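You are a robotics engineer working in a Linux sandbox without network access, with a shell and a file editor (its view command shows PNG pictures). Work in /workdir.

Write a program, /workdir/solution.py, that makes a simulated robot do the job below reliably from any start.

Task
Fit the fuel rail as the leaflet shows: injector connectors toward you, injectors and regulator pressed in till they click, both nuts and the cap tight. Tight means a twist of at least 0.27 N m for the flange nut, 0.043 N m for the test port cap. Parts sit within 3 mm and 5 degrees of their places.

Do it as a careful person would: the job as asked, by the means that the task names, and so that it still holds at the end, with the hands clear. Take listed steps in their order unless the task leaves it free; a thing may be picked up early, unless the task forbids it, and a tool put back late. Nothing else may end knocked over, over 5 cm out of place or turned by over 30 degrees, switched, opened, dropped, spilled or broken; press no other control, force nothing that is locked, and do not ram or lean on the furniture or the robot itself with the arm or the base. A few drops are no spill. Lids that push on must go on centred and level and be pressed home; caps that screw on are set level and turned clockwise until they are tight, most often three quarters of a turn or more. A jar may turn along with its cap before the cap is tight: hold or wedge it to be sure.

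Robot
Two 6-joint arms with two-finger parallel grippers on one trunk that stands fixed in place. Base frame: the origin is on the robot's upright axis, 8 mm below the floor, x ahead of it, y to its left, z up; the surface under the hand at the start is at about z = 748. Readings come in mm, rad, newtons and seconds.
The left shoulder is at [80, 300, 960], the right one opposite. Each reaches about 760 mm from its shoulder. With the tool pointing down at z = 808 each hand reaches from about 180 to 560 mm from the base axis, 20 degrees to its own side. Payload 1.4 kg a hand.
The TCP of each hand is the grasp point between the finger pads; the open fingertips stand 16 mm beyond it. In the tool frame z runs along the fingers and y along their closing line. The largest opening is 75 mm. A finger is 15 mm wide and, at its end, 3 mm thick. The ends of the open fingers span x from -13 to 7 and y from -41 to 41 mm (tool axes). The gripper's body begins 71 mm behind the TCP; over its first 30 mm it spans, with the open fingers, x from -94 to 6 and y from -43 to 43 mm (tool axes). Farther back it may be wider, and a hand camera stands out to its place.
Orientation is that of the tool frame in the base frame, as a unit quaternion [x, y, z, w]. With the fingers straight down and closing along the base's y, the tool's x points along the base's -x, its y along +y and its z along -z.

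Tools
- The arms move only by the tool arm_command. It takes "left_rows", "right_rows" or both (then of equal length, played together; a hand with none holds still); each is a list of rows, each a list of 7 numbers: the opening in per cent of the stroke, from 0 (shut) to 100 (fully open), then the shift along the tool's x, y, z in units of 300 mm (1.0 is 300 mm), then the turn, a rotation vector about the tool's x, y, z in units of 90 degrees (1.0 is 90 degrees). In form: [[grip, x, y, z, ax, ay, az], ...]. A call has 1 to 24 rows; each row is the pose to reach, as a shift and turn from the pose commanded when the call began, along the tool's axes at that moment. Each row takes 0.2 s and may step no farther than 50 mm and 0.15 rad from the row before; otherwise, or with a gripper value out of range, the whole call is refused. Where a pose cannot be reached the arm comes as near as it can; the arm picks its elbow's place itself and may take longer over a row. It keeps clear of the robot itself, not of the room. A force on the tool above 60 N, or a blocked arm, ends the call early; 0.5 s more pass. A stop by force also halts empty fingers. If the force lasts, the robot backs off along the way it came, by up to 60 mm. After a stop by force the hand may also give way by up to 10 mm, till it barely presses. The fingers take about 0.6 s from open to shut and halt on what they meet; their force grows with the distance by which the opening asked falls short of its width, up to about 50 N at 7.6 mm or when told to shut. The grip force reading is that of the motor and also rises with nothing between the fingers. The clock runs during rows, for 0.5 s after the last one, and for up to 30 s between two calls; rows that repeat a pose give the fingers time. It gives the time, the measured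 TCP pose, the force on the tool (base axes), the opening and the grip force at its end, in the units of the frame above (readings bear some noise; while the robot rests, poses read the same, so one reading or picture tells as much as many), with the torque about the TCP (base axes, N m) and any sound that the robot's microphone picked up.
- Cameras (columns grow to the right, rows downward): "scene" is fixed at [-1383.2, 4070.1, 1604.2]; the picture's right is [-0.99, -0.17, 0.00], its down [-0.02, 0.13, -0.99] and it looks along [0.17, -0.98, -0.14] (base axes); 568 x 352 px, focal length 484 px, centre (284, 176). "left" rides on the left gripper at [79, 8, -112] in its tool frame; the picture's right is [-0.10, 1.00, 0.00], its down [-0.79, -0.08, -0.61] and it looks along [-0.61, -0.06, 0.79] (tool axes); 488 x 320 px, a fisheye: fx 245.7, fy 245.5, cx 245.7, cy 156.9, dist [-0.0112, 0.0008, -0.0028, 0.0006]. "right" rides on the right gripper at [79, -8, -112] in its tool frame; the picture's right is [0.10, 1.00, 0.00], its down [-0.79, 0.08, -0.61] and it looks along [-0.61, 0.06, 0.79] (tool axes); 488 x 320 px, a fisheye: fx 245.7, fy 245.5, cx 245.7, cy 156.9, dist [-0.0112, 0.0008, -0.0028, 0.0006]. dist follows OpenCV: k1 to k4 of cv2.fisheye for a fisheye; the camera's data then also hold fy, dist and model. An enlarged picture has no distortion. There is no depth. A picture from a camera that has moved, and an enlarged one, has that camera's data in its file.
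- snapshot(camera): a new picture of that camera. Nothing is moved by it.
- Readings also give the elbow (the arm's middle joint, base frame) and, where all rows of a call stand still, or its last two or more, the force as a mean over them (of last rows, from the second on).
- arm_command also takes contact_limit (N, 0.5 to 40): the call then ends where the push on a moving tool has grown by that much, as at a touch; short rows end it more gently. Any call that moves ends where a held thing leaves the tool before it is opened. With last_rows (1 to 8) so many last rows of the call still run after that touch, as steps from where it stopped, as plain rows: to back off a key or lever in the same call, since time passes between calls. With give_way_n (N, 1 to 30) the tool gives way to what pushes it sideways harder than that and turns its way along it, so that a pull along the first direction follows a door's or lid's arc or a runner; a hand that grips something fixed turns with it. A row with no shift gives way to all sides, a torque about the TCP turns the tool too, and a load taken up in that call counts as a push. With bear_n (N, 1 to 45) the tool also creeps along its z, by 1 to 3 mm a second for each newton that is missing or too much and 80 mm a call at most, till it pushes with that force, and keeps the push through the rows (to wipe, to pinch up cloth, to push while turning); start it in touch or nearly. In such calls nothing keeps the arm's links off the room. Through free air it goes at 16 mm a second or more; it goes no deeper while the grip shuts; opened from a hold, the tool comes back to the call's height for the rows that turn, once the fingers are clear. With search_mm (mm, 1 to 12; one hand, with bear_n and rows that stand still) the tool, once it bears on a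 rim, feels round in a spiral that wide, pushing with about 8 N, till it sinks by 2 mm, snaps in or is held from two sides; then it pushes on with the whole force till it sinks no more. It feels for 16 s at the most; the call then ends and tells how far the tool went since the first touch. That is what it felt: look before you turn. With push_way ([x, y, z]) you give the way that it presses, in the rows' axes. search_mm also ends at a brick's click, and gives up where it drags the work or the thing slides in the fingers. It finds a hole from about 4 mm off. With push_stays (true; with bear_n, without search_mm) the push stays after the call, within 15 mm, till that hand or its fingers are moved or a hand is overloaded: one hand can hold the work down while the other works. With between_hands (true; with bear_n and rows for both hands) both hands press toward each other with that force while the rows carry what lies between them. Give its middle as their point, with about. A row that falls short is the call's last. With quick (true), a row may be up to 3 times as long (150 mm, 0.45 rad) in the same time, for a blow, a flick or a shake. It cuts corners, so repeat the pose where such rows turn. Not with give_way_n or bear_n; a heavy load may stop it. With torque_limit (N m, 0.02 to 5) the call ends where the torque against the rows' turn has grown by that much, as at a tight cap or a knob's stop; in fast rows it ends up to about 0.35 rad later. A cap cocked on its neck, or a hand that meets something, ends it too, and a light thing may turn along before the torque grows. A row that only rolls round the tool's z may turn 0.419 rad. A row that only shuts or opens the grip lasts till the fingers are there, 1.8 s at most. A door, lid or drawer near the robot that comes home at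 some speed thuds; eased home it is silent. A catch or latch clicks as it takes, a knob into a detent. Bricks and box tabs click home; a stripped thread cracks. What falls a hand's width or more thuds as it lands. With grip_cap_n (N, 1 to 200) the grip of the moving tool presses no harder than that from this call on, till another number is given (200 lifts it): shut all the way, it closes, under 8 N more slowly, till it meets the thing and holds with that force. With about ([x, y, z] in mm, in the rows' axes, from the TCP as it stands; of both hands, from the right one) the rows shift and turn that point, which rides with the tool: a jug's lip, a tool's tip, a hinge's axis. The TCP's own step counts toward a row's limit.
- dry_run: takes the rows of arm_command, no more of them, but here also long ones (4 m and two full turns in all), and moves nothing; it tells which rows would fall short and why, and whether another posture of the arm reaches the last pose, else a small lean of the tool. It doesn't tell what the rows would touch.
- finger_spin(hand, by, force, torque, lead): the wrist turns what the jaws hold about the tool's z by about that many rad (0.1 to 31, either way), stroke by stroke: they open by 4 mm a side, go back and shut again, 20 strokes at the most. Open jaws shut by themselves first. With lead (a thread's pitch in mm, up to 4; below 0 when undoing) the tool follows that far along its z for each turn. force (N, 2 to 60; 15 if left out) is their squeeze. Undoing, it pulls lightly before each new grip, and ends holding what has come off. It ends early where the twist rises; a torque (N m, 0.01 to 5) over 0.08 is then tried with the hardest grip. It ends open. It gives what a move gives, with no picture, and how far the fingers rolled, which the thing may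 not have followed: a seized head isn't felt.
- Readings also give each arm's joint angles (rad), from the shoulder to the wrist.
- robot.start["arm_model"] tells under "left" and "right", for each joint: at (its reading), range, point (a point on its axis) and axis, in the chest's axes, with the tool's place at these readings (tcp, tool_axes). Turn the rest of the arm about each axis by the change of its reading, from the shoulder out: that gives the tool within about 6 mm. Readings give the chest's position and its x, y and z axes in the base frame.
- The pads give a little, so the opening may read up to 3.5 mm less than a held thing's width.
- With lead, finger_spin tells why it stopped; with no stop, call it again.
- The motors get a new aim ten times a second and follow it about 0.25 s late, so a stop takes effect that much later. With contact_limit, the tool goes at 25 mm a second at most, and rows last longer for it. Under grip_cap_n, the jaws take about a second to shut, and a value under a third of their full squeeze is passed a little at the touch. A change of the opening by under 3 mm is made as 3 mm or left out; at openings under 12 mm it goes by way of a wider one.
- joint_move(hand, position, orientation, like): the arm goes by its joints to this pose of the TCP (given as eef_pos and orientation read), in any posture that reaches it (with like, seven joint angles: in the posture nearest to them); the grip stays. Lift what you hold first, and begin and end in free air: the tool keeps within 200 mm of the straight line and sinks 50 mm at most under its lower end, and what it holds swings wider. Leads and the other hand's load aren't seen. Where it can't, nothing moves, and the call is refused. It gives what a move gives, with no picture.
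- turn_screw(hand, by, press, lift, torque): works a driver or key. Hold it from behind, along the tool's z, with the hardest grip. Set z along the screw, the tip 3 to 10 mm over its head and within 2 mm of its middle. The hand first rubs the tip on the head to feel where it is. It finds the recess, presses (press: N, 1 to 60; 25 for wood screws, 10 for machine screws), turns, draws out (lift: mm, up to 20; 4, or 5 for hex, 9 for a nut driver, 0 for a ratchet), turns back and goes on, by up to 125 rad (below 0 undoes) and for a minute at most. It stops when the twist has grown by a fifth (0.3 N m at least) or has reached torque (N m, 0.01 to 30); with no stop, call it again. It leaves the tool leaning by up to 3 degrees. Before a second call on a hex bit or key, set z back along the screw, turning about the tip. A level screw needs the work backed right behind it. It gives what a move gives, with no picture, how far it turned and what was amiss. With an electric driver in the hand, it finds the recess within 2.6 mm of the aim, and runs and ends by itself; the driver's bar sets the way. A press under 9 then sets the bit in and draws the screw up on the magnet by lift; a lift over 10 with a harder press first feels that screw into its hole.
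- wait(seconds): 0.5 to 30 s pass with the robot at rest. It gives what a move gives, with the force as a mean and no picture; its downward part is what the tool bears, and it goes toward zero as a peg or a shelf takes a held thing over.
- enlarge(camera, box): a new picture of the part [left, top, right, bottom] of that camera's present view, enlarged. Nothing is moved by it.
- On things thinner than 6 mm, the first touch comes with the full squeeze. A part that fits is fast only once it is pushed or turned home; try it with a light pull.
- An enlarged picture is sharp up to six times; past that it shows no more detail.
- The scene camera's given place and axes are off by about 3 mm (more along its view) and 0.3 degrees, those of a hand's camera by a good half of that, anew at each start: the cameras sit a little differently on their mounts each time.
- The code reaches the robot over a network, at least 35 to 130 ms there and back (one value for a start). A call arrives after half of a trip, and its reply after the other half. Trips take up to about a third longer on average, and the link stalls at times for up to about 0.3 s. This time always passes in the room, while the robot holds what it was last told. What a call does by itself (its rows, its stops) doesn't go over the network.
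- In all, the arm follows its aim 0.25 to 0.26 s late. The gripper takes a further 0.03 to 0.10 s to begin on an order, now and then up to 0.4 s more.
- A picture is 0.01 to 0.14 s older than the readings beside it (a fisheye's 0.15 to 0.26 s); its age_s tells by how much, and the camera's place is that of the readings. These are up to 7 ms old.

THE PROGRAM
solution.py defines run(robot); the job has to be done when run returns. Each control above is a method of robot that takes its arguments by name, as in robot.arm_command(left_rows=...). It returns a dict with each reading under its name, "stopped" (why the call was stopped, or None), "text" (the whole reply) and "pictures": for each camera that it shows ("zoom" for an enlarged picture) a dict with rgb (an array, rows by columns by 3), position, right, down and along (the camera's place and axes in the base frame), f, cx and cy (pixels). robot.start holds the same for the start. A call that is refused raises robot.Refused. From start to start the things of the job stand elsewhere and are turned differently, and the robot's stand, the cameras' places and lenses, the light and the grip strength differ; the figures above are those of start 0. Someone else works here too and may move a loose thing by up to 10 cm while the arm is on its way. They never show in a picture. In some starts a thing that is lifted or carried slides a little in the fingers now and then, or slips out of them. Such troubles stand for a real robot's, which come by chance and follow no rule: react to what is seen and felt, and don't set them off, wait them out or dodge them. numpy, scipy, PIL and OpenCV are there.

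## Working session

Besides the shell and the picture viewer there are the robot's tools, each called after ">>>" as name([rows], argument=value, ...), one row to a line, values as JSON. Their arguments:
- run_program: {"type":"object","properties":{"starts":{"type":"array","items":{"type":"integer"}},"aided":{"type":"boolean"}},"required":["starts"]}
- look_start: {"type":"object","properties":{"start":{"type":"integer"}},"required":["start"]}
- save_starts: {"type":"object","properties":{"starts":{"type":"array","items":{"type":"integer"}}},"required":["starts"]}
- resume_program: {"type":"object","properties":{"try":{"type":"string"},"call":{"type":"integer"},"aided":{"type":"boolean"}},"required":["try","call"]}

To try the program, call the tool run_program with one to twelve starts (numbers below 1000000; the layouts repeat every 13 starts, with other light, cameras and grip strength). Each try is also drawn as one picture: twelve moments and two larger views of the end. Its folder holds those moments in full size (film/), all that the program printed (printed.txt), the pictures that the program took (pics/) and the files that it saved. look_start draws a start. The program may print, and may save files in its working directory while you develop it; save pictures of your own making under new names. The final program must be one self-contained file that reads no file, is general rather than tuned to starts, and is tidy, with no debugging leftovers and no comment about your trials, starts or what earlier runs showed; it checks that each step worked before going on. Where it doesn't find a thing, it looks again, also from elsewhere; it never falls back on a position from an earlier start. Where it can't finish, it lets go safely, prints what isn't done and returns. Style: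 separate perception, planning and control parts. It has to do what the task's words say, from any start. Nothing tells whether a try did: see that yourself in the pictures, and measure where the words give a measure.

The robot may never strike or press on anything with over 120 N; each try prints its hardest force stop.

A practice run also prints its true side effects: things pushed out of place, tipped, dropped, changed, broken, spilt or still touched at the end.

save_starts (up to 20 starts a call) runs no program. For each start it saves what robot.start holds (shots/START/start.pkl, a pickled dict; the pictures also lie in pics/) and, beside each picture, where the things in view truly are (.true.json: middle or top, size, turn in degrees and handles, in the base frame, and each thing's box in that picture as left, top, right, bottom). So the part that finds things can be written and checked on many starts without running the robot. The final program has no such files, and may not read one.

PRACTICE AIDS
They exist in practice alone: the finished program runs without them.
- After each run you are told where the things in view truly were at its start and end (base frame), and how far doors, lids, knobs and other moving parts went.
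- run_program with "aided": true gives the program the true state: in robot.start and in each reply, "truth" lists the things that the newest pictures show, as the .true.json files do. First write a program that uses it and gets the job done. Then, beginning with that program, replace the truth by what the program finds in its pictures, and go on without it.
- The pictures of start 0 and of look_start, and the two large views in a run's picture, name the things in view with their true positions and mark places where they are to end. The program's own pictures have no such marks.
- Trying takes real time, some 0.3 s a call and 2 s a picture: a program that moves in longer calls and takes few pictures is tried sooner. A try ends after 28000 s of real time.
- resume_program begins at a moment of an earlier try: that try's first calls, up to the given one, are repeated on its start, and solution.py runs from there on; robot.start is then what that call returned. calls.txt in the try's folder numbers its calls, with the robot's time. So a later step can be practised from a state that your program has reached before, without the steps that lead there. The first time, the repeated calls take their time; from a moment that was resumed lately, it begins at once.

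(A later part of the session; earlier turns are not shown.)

```bash
cd /workdir && cat src/g_planning.py src/c_things.py
```

```text
# =============================================================================
# Planning
# =============================================================================

JOINT_REACH = np.array([450.0, 450.0, 350.0, 240.0, 170.0, 90.0])    # mm of travel that a rad stands for
JOINT_MARGIN = 0.06
TRUNK_EDGE = np.array([160.0, 882.0])    # x and z of the front edge of the plate that the arms stand on


class World:
    """What is known to be on the table."""

    def __init__(self):
        self.things, self.manifold, self.table_sides = [], None, None

    @property
    def table(self):
        return self.manifold.place[2]

    @property
    def scale(self):
        return self.manifold.scale

    def of_kind(self, *kinds):
        return [thing for thing in self.things if thing.kind in kinds]

    def without(self, *left_out):
        return [self.manifold] + [thing for thing in self.things if not any(thing is other for other in left_out)]

    def solids(self, *left_out):
        return [thing for thing in self.without(*left_out) if thing.kind != 'unknown']

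    def stake_out(self):
        """Takes all that lies between the things for table."""
        feet = [thing.point(rectangle(-0.45 * thing.shape.size, 0.45 * thing.shape.size, 0) + thing.shape.middle)
                for thing in self.solids()]
        self.table_sides = ConvexHull(np.vstack(feet)[:, :2]).equations

    def over_table(self, points):
        return (points[..., :2] @ self.table_sides[:, :2].T + self.table_sides[:, 2]).max(axis=-1) < 0

    def with_fitted(self, kinds):
        """This world with all seats of these kinds filled as well."""
        world = copy(self)
        world.things = self.things + [make(kind, pose(self.manifold.point(seat), axes_of(self.manifold.frame)), self.scale)
                                      for kind in kinds for seat in SEATS[kind]]
        return world

    def ground(self, points):
        """The points dropped onto the table, the manifold or a block."""
        eye = np.array([500.0, 0.0, 1e5])
        rays = unit(np.column_stack([points[:, :2], np.full(len(points), self.table)]) - eye)
        hits = [thing.first_hit(eye, rays) for thing in [self.manifold] + self.of_kind('seal block', 'parts block')]
        return np.column_stack([points[:, :2], np.maximum(eye[2] + np.min(hits, axis=0) * rays[:, 2], self.table)])

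    def rested(self, thing):
        """The thing raised or lowered a little, so that it rests on what is under it, unless it stands in a hole."""
        if thing.kind in ('injector', 'regulator') and axis_of(thing.frame)[2] > 0.94:
            return thing
        points = thing.point(thing.shape.edges[thing.shape.edges[:, 8] == 0, :3])
        heights = points[:, 2] - self.ground(points)[:, 2]
        lowest = heights[heights > -9].min(initial=10)
        return thing.at(shifted(thing.frame, -lowest * (lowest < 10) * Z))

    def clearance(self, balls, things, horizon=25.0):
        """The least gap between each set of balls (..., n, 4) and the table, the trunk or the things."""
        flat = balls.reshape(-1, 4)
        gaps = np.minimum(flat[:, 2] - self.table, length(np.maximum(flat[:, ::2] - TRUNK_EDGE, 0)))
        reach = horizon + flat[:, 3].max(initial=0)
        for thing in things:
            offset = flat[:, :3] - thing.middle
            rows = np.flatnonzero(np.einsum('ij,ij->i', offset, offset) < (length(thing.size) / 2 + reach) ** 2)
            if len(rows):
                gaps[rows] = np.minimum(gaps[rows], thing.distance(flat[rows, :3], reach))
        return np.minimum((gaps - flat[:, 3]).reshape(balls.shape[:-1]).min(axis=-1), horizon)


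def arm_balls(model, q, tool_balls):
    """The bulk of the forearm and wrist, and of balls that ride with the tool."""
    joints = model.kinematics.chain(q + model.offsets)[1] + model.shift
    elbow, knuckle, centre = (joints[..., k, None, :] for k in (2, 3, 4))
    links = np.concatenate([elbow + np.linspace(0.4, 1, 4)[:, None] * (knuckle - elbow), centre], axis=-2)
    links = np.concatenate([links, np.full(links.shape[:-1] + (1,), 48.0)], axis=-1)
    return np.concatenate([links, placed(model.tool(q), tool_balls)], axis=-2)


def arm_as_thing(model, q, tool_balls, margin):
    """One arm as an obstacle to the other."""
    shoulder, elbow = model.kinematics.chain(q)[1][1:3]
    shape = Shape()
    for *centre, radius in np.vstack([np.linspace([*shoulder, 55], [*elbow, 55], 4), arm_balls(model, q, tool_balls)]):
        shape.rod(centre, Z, radius + margin, -radius - margin, radius + margin)
        shape.lathe(centre, Z, [(0, -radius, ''), (radius, -radius / 2, ''), (radius, radius / 2, ''), (0, radius, '')])
    return Thing('arm', shape, np.eye(4))


def travel_length(a, b):
    return length((b - a) * JOINT_REACH)


class Router:
    """Finds free ways for one arm with the balls that ride with its tool."""

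    def __init__(self, world, model, things, tool_balls):
        self.world, self.model, self.things, self.tool_balls = world, model, things, tool_balls

    def gaps(self, q):
        gaps = self.world.clearance(arm_balls(self.model, q, self.tool_balls), self.things)
        return np.where(place_of(self.model.tool(q))[..., 0] > 190, gaps, -1.0)

    @staticmethod
    def _free(a, b, ends):
        """The wanted gap shrinks toward the ends of the way to the gaps that these have."""
        q = np.linspace(a, b, int(travel_length(a, b) / 9) + 2)
        spans = np.array([travel_length(end, q) for end, _, _ in ends])
        wanted = np.minimum(np.min([gap - 1 + 0.12 * span for (_, gap, _), span in zip(ends, spans)], axis=0), 16)
        for stride in (5, 1):
            for (_, _, router), span in zip(ends, spans):
                rows = np.flatnonzero(span <= 3 * spans.min(axis=0))[::stride]
                if len(rows) and (router.gaps(q[rows]) < wanted[rows]).any():
                    return False
        return True

    def route(self, start, goal, arriving):
        """Joint readings to pass from start to goal; None if no way is found.

        arriving is the router for the opening that the fingers take halfway.
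        """
        ends = [(q, float(router.gaps(q)), router) for q, router in ((start, self), (goal, arriving))]
        if self._free(start, goal, ends):
            return [goal]
        exits = [self._exits(q, ends) for q in (start, goal)]
        ways = [[a, b] for a in exits[0] for b in exits[1]]
        ways += [[a, self._raised((a + b) / 2, lift), b] for a, b in ways[:12] for lift in (60, 130)]
        ways += [[a, self._hub((a + b) / 2), b] for a in exits[0] for b in exits[1]]
        ways = [way for way in ways if all(q is not None for q in way)]
        ways.sort(key=lambda way: sum(map(travel_length, [start] + way, way + [goal])))
        for way in ways[:250]:
            if all(self._free(a, b, ends) for a, b in zip(way, way[1:])):
                return way + [goal]
        return self._grown([[[end, q] for q in options] for end, options in zip((start, goal), exits)], ends)

    def _grown(self, trees, ends):
        """A way found by growing the free ways from both ends toward random postures until they meet."""
        random, limits = np.random.default_rng(0), self.model.kinematics.LIMITS + [0.1, -0.1]
        for turn in range(500):
            near, far = trees[turn % 2], trees[1 - turn % 2]
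            aim = np.clip(random.normal(near[random.integers(len(near))][-1], 0.4), *limits.T)
            way = min(near, key=lambda way: travel_length(way[-1], aim))
            q = way[-1] + (aim - way[-1]) * min(1, random.uniform(20, 160) / travel_length(way[-1], aim))
            solved, margin = self.model.solve(self.model.tool(q))
            if margin > 0.03 and np.allclose(solved, q, atol=1e-3) and self._free(way[-1], q, ends):
                near.append(way + [q])
                for other in sorted(far, key=lambda way: travel_length(way[-1], q))[:2]:
                    if self._free(q, other[-1], ends):
                        return self._shortened((near[-1] + other[::-1])[::1 - 2 * (turn % 2)], ends)
        return None

    def _shortened(self, way, ends):
        """The way after its first posture, without needless detours."""
        step = next((k for k in range(len(way) - 1, 1, -1) if self._free(way[0], way[k], ends)), 1)
        return [way[step]] + (self._shortened(way[step:], ends) if step < len(way) - 1 else [])

    def _exits(self, q, ends):
        """The posture itself, and postures in freer air to which it has a straight way."""
        tool = self.model.tool(q)
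        inward = unit((self.model.kinematics.base - place_of(tool)) * [1, 1, 0])
        ways = [Z, -axis_of(tool), unit(Z + inward), unit(Z - axis_of(tool)), inward]
        options, margin = self.model.solve(shifted(tool, np.array([d * way for d in (35, 80, 150) for way in ways])))
        return [q] + [option for option in options[margin > 0.03] if self._free(q, option, ends)]

    def _raised(self, q, lift):
        raised, margin = self.model.solve(shifted(self.model.tool(q), lift * Z))
        return raised if margin > 0.03 else None

    @staticmethod
    def _hub(q):
        """A drawn-in, high posture facing the same way."""
        return np.array([q[0], 0.1, -0.15, 1.05, q[4] / 2, q[5]])


def camera_poses(target, distances, aims):
    """Camera poses all round a target that put it at the given angles above the picture's middle."""
    grid = np.meshgrid(np.arange(0, 360, 22.5) * DEG, np.array([25, 38, 50, 62, 74, 86]) * DEG, distances,
                       np.arange(0, 360, 22.5) * DEG, aims, indexing='ij')
    azimuth, elevation, distance, roll, aim = (values.ravel() for values in grid)
    axes = rot(2, azimuth) @ rot(1, np.pi / 2 + elevation) @ rot(2, roll)
    return pose(target - distance[:, None] * axes[..., 2], axes @ rot(0, -aim))


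def plan_view(router, start, points, distances, earlier=(), steepness=0.0):
    """Joint readings from which the camera sees most of the points, unlike the earlier camera poses.

    Returns them with their merit, or None.
    """
    model, target = router.model, points.mean(axis=0)
    cameras = camera_poses(target, distances, (0.2, 0.36))
    q, margin = model.solve(cameras @ inverse(model.mount))
    rows = np.flatnonzero((margin > 2 * JOINT_MARGIN) & (np.abs(q[:, 0]) < 1.3))
    if not len(rows):
        return None
    cameras, q = cameras[rows], q[rows]
    eyes, members = np.unique(np.round(place_of(cameras)), axis=0, return_inverse=True)
    seen = np.ones((len(eyes), len(points)), bool)
    for eye, row in zip(eyes, seen):
        for thing in router.things:
            if length(np.cross(thing.middle - eye, unit(target - eye))) < length(thing.size) / 2 + 60:
                row &= thing.first_hit(eye, unit(points - eye)) > length(points - eye) - 1
    local = (points - place_of(cameras)[:, None]) @ axes_of(cameras)
    sideways, upward = np.arctan2(local[..., 0], local[..., 2]), -np.arctan2(local[..., 1], local[..., 2])
    framed = (np.abs(sideways) < 0.85) & (upward < 0.6) & ((upward > 0.05) | (np.abs(sideways) < 0.2) & (upward > -0.2))
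    shown = (seen[members.ravel()] & framed).mean(axis=1)
    sight = unit(target - place_of(cameras))
    merit = 2 * shown - travel_length(start, q) / 2500 - length(target - place_of(cameras)) / 900
    merit = merit - steepness * sight[:, 2]
    if len(earlier):
        earlier = np.array(earlier)
        parallax = angle_between(sight[:, None], target - place_of(earlier)).min(axis=1)
        twist = angle_between(axis_of(cameras, 0)[:, None], axis_of(earlier, 0)).min(axis=1)
        merit = merit + 1.5 * np.minimum(parallax, 0.7) + 0.3 * np.minimum(twist, 0.7)
    order = np.argsort(-merit)
    order = order[shown[order] > 0.25]
    for chunk in np.array_split(order, len(order) // 60 + 1):
        free = chunk[router.gaps(q[chunk]) > 18] if len(chunk) else chunk
        if len(free):
            return q[free[0]], merit[free[0]]
    return None
# The things at size factor 1.  Each stands on its origin with z up; x points away from the robot
# and y to its left when the thing is fitted.

ORIGIN = np.zeros(3)
PITCH = 91.0
BOSS_Y = PITCH * np.array([1.5, 0.5, -0.5, -1.5])
BOSS_TOP, SEAL_FLOOR = 71.1, 66.1
STUD_X, STUD_Y, POST_TOP, STUD_TOP = 45.2, (PITCH, -PITCH), 110.9, 154.5
PLATE = ((-65.6, -202.2, 0), (130.7, 202.2, 6))
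SEAL_HEIGHT, SPACER_HEIGHT, NUT_HEIGHT, CAP_HEIGHT = 10.9, 27.2, 9.0, 17.0
NOZZLE, INJECTOR_HEIGHT, SPIGOT = 19.3, 78.9, 11.9
BAR_SIDE, BAR_LOW, BAR_TOP, TAB_LOW, TAB_TOP = 10.75, 14.9, 34.2, 16.0, 19.2
PORT_Y, PORT_FOOT, PORT_TOP = 160.6, 39.7, 48.7
SOCKET_Y, SOCKET_TOP = -160.9, 47.0
BLOCK_PITCH, BLOCK_HALF = 64.2, (133.7, 69.5)
SEAL_BLOCK_TOP, PARTS_BLOCK_TOP, STAND_TOP = 28.6, 21.3, 36.5
SEAL_SPOTS = [(BLOCK_PITCH * k, 37.3, SEAL_BLOCK_TOP) for k in (-1.5, -0.5, 0.5, 1.5)]
INJECTOR_HOLES = [(BLOCK_PITCH * k, -26.8, SEAL_BLOCK_TOP) for k in (-1.5, -0.5, 0.5, 1.5)]
SPACER_SPOTS = [(BLOCK_PITCH * k, 34.5, PARTS_BLOCK_TOP) for k in (-1.5, -0.5)]
NUT_SPOTS = [(BLOCK_PITCH * k, -34.5, PARTS_BLOCK_TOP) for k in (-1.5, -0.5)]
CAP_SPOT, REGULATOR_HOLE = (37.0, -35.0, PARTS_BLOCK_TOP), (36.1, 30.6, PARTS_BLOCK_TOP)
RAIL_SEAT = POST_TOP + SPACER_HEIGHT - TAB_LOW
SEATS = {
    'seal': [(0, y, SEAL_FLOOR) for y in BOSS_Y],
    'injector': [(0, y, SEAL_FLOOR + SEAL_HEIGHT - NOZZLE) for y in BOSS_Y],
    'spacer': [(STUD_X, y, POST_TOP) for y in STUD_Y],
    'rail': [(0, 0, RAIL_SEAT)],
    'nut': [(STUD_X, y, RAIL_SEAT + TAB_TOP) for y in STUD_Y],
    'cap': [(0, PORT_Y, RAIL_SEAT + PORT_FOOT)],
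    'regulator': [(0, SOCKET_Y, RAIL_SEAT + SOCKET_TOP - SPIGOT)],
}


def rectangle(low, high, z):
    return np.array([(low[0], low[1], z), (high[0], low[1], z), (high[0], high[1], z), (low[0], high[1], z)])


def manifold_shape():
    shape = Shape()
    shape.block(*PLATE)
    for z in (0, 6):
        shape.loop(rectangle(*PLATE, z))
    for near, far in ((-38.7, -25.9), (93.1, 106.2)):
        shape.hull([(x, side * y, z) for x in (near, far) for side in (-1, 1)
                    for y, z in ((175.8, 6), (175.8, 49.7), (171.8, 57.7))])
        shape.box((near, -175.8, 0), (far, 175.8, 57.7))
        for x in (near, far):
            for z in (6, 57.7):
                shape.line((x, -166, z), (x, 166, z))
            for y in (-175.8, 175.8):
                shape.line((x, y, 16), (x, y, 47.7))
    for y in BOSS_Y:
        shape.lathe((0, y, 0), Z, [(17.5, 30, ''), (17.5, 46, '|'), (17.5, 67.5, 'o|'), (17.5, BOSS_TOP, 'o'),
                                   (13.6, BOSS_TOP, 'o'), (13, 69.1, 'o'), (13, SEAL_FLOOR, 'o'),
                                   (7, SEAL_FLOOR, 'o'), (7, 52, '')])
        shape.lathe((0, y, 30.1), X, [(21.9, -25.9, 'o|'), (21.9, 93.1, 'o')])
        shape.circle(np.array([-38.7, y, 30.1]), X, 18.3)
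        shape.rod((0, y, 0), Z, 17.5, 30, BOSS_TOP)
        shape.rod((0, y, 30.1), X, 21.9, -26, 93)
    for y in STUD_Y:
        shape.lathe((STUD_X, y, 0), Z, [(14, 6, ''), (12.3, 53, '|'), (10.2, POST_TOP, 'o'), (4.1, POST_TOP, 'o|'),
                                        (4.1, STUD_TOP - 1, ''), (3.5, STUD_TOP, 'o'), (0, STUD_TOP, '')])
        shape.block((STUD_X - 4, y - 30, 6), (STUD_X + 4, y + 30, 44))
        shape.rod((STUD_X, y, 0), Z, 13, 6, 60)
        shape.rod((STUD_X, y, 0), Z, 11, 60, POST_TOP)
        shape.rod((STUD_X, y, 0), Z, 4.1, POST_TOP, STUD_TOP)
    for y in (-PITCH, 0, PITCH):
        shape.circle(np.array([-38.7, y, 47.6]), X, 4.1)
    for x in (-52.9, 120.7):
        for y in (-191.6, 191.6):
            shape.lathe((x, y, 0), Z, [(8.5, 6, ''), (8.5, 6.8, 'o'), (5.5, 6.8, ''), (5.5, 11, ''), (0, 11, '')])
            shape.rod((x, y, 0), Z, 6.5, 6, 11)
    return shape


def ring_shape(radius, height, bore, bevel):
    shape = Shape()
    shape.lathe(ORIGIN, Z, [(bore, 1.3, 'o'), (bore + 1.3, 0, 'o'), (radius - bevel, 0, ''), (radius, bevel, 'o|'),
                            (radius, height - bevel, 'o'), (radius - bevel, height, 'o'),
                            (bore + 1.3, height, 'o'), (bore, height - 1.3, 'o'), (bore, 1.3, '')])
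    shape.rod(ORIGIN, Z, radius, 0, height)
    return shape


def cap_shape():
    shape = Shape()
    shape.lathe(ORIGIN, Z, [(0, 0, ''), (7.2, 0, 'o|'), (7.2, 10.7, 'o|'), (7.2, 15.9, 'o'), (3.5, 16.7, ''),
                            (0, CAP_HEIGHT, '')])
    shape.rod(ORIGIN, Z, 7.2, 0, CAP_HEIGHT)
    return shape


def nut_shape():
    """Its flats face along y and at every 60 degrees from there."""
    shape = Shape()
    shape.lathe(ORIGIN, Z, [(4.6, 0, ''), (9.3, 0, 'o'), (9.3, 1.6, 'o'), (7, 2.5, ''), (4.6, 2.5, '')])
    shape.circle(NUT_HEIGHT * Z, Z, 4.6)
    corners = np.array([(8.1 * np.cos(k), 8.1 * np.sin(k), 0) for k in np.arange(6) * np.pi / 3])
    shape.hull(np.vstack([corners + 1.6 * Z, corners + NUT_HEIGHT * Z]))
    shape.loop(corners + NUT_HEIGHT * Z)
    for corner in corners:
        shape.line(corner + 2.5 * Z, corner + NUT_HEIGHT * Z)
    shape.rod(ORIGIN, Z, 9.3, 0, 1.6)
    shape.rod(ORIGIN, Z, 7, 1.6, NUT_HEIGHT)
    return shape


def regulator_shape():
    shape = Shape()
    shape.lathe(ORIGIN, Z, [(0, 0, ''), (4.5, 0, 'o|'), (6.4, 3.2, '|'), (6.4, SPIGOT, 'o'), (10.6, SPIGOT, '|'),
                            (17.2, 16.2, 'o|'), (17.2, 25.8, 'o'), (19.8, 25.8, 'o|'), (19.8, 29.1, 'o'),
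                            (17.1, 29.1, 'o|'), (17.1, 39.8, '|'), (13.9, 44.2, 'o'), (2.3, 44.2, '|'),
                            (2.3, 53.1, ''), (3.1, 53.1, '|'), (2.1, 57.2, 'o'), (0, 57.2, '')])
    for radius, low, high in ((6.4, 0, SPIGOT), (13, SPIGOT, 44.2), (17.2, 16, 40.5), (19.8, 25.8, 29.1),
                              (3, 44.2, 57.2)):
        shape.rod(ORIGIN, Z, radius, low, high)
    return shape


def injector_shape():
    """Its connector points along -x."""
    shape = Shape()
    shape.lathe(ORIGIN, Z, [(0, 0, ''), (4.2, 0, 'o|'), (6.4, 4.4, '|'), (6.4, NOZZLE, 'o'), (9.5, NOZZLE, 'o'),
                            (11.2, 20.9, 'o|'), (11.2, 36.4, 'o|'), (11.2, 54.8, '|'), (8.5, 58.9, 'o'),
                            (5.9, 58.9, 'o|'), (5.9, 69.5, 'o|'), (7.8, 71.6, '|'), (5.9, 75.4, 'o|'),
                            (4.9, INJECTOR_HEIGHT, 'o'), (0, INJECTOR_HEIGHT, '')])
    shape.block((-28.5, -8.5, 40.9), (-5, 8.5, 54.7))
    end = np.array([(-28.5, y, z) for y, z in ((-8.5, 40.9), (8.5, 40.9), (8.5, 54.7), (-8.5, 54.7))])
    shape.loop(end)
    for corner in end:
        shape.line(corner, corner + 19 * X)
    for radius, low, high in ((6.4, 0, NOZZLE), (11.2, 20, 56), (5.9, 56, INJECTOR_HEIGHT), (7.8, 70.5, 73.5)):
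        shape.rod(ORIGIN, Z, radius, low, high)
    return shape


def ring_points(radius, heights, count):
    return np.array([(radius * np.cos(k), radius * np.sin(k), z) for z in heights
                     for k in np.arange(count) * 2 * np.pi / count])


INJECTOR_GREEN = np.vstack([ring_points(8.5, (39, 46, 53), 6),
                            [(x, y, z) for x in (-16, -25) for y in (-6, 6) for z in (43, 52)]])
INJECTOR_DARK, INJECTOR_RED = ring_points(8.5, (24, 31), 5), ring_points(6.5, (72.5,), 6)
INJECTOR_CORE = np.array([(0, 0, 42), (0, 0, 52), (-12, 0, 48), (-22, 0, 48)], float)


def rail_shape():
    shape = Shape()

    def section(y, inset=0.0):
        side, low, top, bevel = BAR_SIDE - inset, BAR_LOW + inset, BAR_TOP - inset, 3.2 - inset
        return np.array([(sign * x, y, z) for sign in (-1, 1) for x, z in
                         ((side - bevel, low), (side, low + bevel), (side, top - bevel), (side - bevel, top))])

    shape.hull(np.vstack([section(-177), section(177), section(-180.3, 3), section(180.3, 3)]))
    for x, z in ((0, 3.2), (3.2, 0)):
        shape.box((x - BAR_SIDE, -180.3, BAR_LOW + z), (BAR_SIDE - x, 180.3, BAR_TOP - z))
    for a, b in zip(section(-176), section(176)):
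        shape.line(a, b)
    for y in (-180.3, 180.3):
        shape.loop(np.array([(-7.6, y, 18), (-7.6, y, 31), (7.6, y, 31), (7.6, y, 18)]))
    for y in BOSS_Y:
        shape.lathe((0, y, 0), Z, [(0, 0, ''), (11.8, 0, 'o|'), (11.8, 15.5, 'o'), (7, 15.5, '')])
        shape.rod((0, y, 0), Z, 11.8, 0, 15.5)
    shape.lathe((0, SOCKET_Y, 0), Z, [(10.5, BAR_TOP, 'o|'), (10.5, SOCKET_TOP, 'o'), (8.3, SOCKET_TOP, 'o'),
                                      (7.3, SOCKET_TOP - 1, 'o'), (7.3, BAR_TOP, '')])
    shape.rod((0, SOCKET_Y, 0), Z, 10.5, BAR_TOP, SOCKET_TOP)
    shape.lathe((0, PORT_Y, 0), Z, [(6.7, BAR_TOP, '|'), (6.7, PORT_FOOT, ''), (4.05, PORT_FOOT, 'o|'),
                                    (4.05, PORT_TOP, 'o'), (0, PORT_TOP + 0.5, '')])
    shape.rod((0, PORT_Y, 0), Z, 7, BAR_TOP, PORT_FOOT)
    shape.rod((0, PORT_Y, 0), Z, 4.05, PORT_FOOT, PORT_TOP)
    shape.lathe((0, 180.3, 24.5), Y, [(8, 0, ''), (8, 5, ''), (4.3, 5, '|'), (4.3, 17.5, ''), (5.3, 17.5, '|'),
                                      (3.6, 23.5, 'o'), (0, 23.5, '')])
    shape.rod((0, 180.3, 24.5), Y, 6, 0, 23.5)
    for y in STUD_Y:
        tip = [(STUD_X + 12.7 * np.cos(k), y + 12.7 * np.sin(k), TAB_TOP) for k in np.linspace(-80, 80, 9) * DEG]
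        outline = np.array([(BAR_SIDE, y - 17.2, TAB_TOP), *tip, (BAR_SIDE, y + 17.2, TAB_TOP)])
        for a, b in zip(outline, outline[1:]):
            shape.line(a, b)
        shape.hull(np.vstack([outline, outline - (TAB_TOP - TAB_LOW) * Z]))
        shape.circle(np.array([STUD_X, y, TAB_TOP]), Z, 5.4)
        shape.box((BAR_SIDE, y - 14.5, TAB_LOW), (STUD_X + 11, y + 14.5, TAB_TOP))
    return shape


def block_shape(half, top, holes, bore=6.7):
    shape = Shape()
    low, high = (-half[0], -half[1], 0), (*half, top)
    shape.block(low, high)
    for z in (0, top):
        shape.loop(rectangle(low, high, z))
    for corner in rectangle(low, high, 0):
        shape.line(corner, corner + top * Z)
    for hole in holes:
        shape.circle(np.array(hole), Z, bore)
    return shape


def driver_shape():
    """The nut driver in its stand."""
    shape = block_shape((53.5, 34), STAND_TOP, [(0, 0, STAND_TOP)], bore=10)
    shape.lathe(ORIGIN, Z, [(4, STAND_TOP, '|'), (4, 72, ''), (11, 72, '|'), (14.5, 77, '|'), (14.5, 143, '|'),
                            (11, 148, 'o'), (0, 148, '')])
    shape.rod(ORIGIN, Z, 19, STAND_TOP, 152)
    return shape


def leaflet_shape():
    """The leaflet on its tent-shaped stand, with the origin in the middle of its front foot."""
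    shape = Shape()
    lean, slope, half = 20 * DEG, 305.0, 227.0
    ridge = slope * np.array([np.sin(lean), 0, np.cos(lean)])
    shape.hull([corner + side * half * Y for corner in (ORIGIN, ridge, 2 * ridge[0] * X) for side in (-1, 1)])
    shape.loop(np.array([half * Y, half * Y + ridge, ridge - half * Y, -half * Y]))
    shape.box((0, -half, 0), (90, half, slope), pose(axes=rot(1, lean)))
    return shape


def unknown_shape():
    """The space round the manifold in which things may stand that haven't been seen yet."""
    shape = Shape()
    shape.box((-420, -900, 0), (500, 900, 160))
    shape.box((200, -330, 0), (500, 330, 320))
    return shape


SHAPES = {
    'manifold': manifold_shape(),
    'seal': ring_shape(11.9, SEAL_HEIGHT, 7.05, 1.1),
    'injector': injector_shape(),
    'spacer': ring_shape(9.5, SPACER_HEIGHT, 4.75, 0.5),
    'rail': rail_shape(),
    'nut': nut_shape(),
    'cap': cap_shape(),
    'regulator': regulator_shape(),
    'seal block': block_shape(BLOCK_HALF, SEAL_BLOCK_TOP, INJECTOR_HOLES),
    'parts block': block_shape(BLOCK_HALF, PARTS_BLOCK_TOP, [REGULATOR_HOLE]),
    'driver': driver_shape(),
    'leaflet': leaflet_shape(),
    'unknown': unknown_shape(),
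}


def make(kind, frame, scale):
    return Thing(kind, SHAPES[kind], frame, scale)


# The hand, in the tool frame.  Finger rows: z, x of the back edge, thickness.

FINGER = np.array([(16, -4, 2.8), (-11, -32, 7.7), (-36, -58, 18.3), (-46, -76, 22.5), (-51, -92, 24.7),
                   (-64, -92, 24.7)])
FINGER_FRONT, FULL_OPENING = 6.0, 75.0


@lru_cache(maxsize=128)
def hand_shape(opening):
    """What the hand hides from the cameras, with a millimetre to spare."""
    shape = Shape()
    for side in (-1, 1):
        for rows in (FINGER[:2], FINGER[1:]):
            shape.hull([(x, side * (opening / 2 + y), z + (z > 0)) for z, back, thickness in rows
                        for x in (back - 1, FINGER_FRONT + 1) for y in (-1, thickness + 1)])
    shape.block((-95, -66, -250), (8, 66, -57))
    shape.box((-50, -opening / 2 - 15, -57), (8, opening / 2 + 15, 16))
    return shape


def finger_edges(opening):
    """The edges that the fingers show to their own camera."""
    shape = Shape()
    for side in (-1, 1):
        for ends in (((6, 2.77, 16), (5.8, 7.71, -11.05)), ((5.8, 7.71, -11.05), (5.5, 24.68, -51.11)),
                     ((-3.5, -0.49, 16), (-35, 1.32, -14)), ((5, 0.1, 16), (-2.5, 0.1, 16))):
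            shape.line(*[(x, side * (opening / 2 + y), z) for x, y, z in ends])
    return shape


def finger_balls():
    """Rows of centre and radius for the finger on the +y side of a shut hand."""
    rows = []
    for z in (14.5, 11.5, 8, 4, -1, -7, -14, -22, -31, -42, -55):
        back, thickness = (np.interp(-z, -FINGER[:, 0], FINGER[:, k]) for k in (1, 2))
        radius = thickness / 2
        first, last = FINGER_FRONT - radius, back + radius
        for x in np.linspace(first, last, int(np.ceil((first - last) / max(5, 1.7 * radius))) + 1):
            rows.append((x, radius, z, radius * (1 if z > -10 else 1.15)))
    return np.array(rows)


FINGER_BALLS = finger_balls()
BODY_BALLS = np.array([(x, y, -82, 25) for x in (-74, -44, -14) for y in (-23, 23)]
                      + [(-44, 0, z, 38) for z in (-118, -148, -178)]
                      + [(-80, 0, -105, 24), (8, 0, -127, 15), (32, 0, -127, 15), (56, 0, -127, 15),
                         (86, 0, -121, 24)])


def hand_balls(opening):
    """The bulk of the hand for one opening or an array of them."""
    half = np.asarray(opening, float)[..., None, None] / 2 * [0, 1, 0, 0]
    finger = FINGER_BALLS + half
    return np.concatenate([finger, finger * [1, -1, 1, 1], BODY_BALLS + 0 * half], axis=-2)
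```

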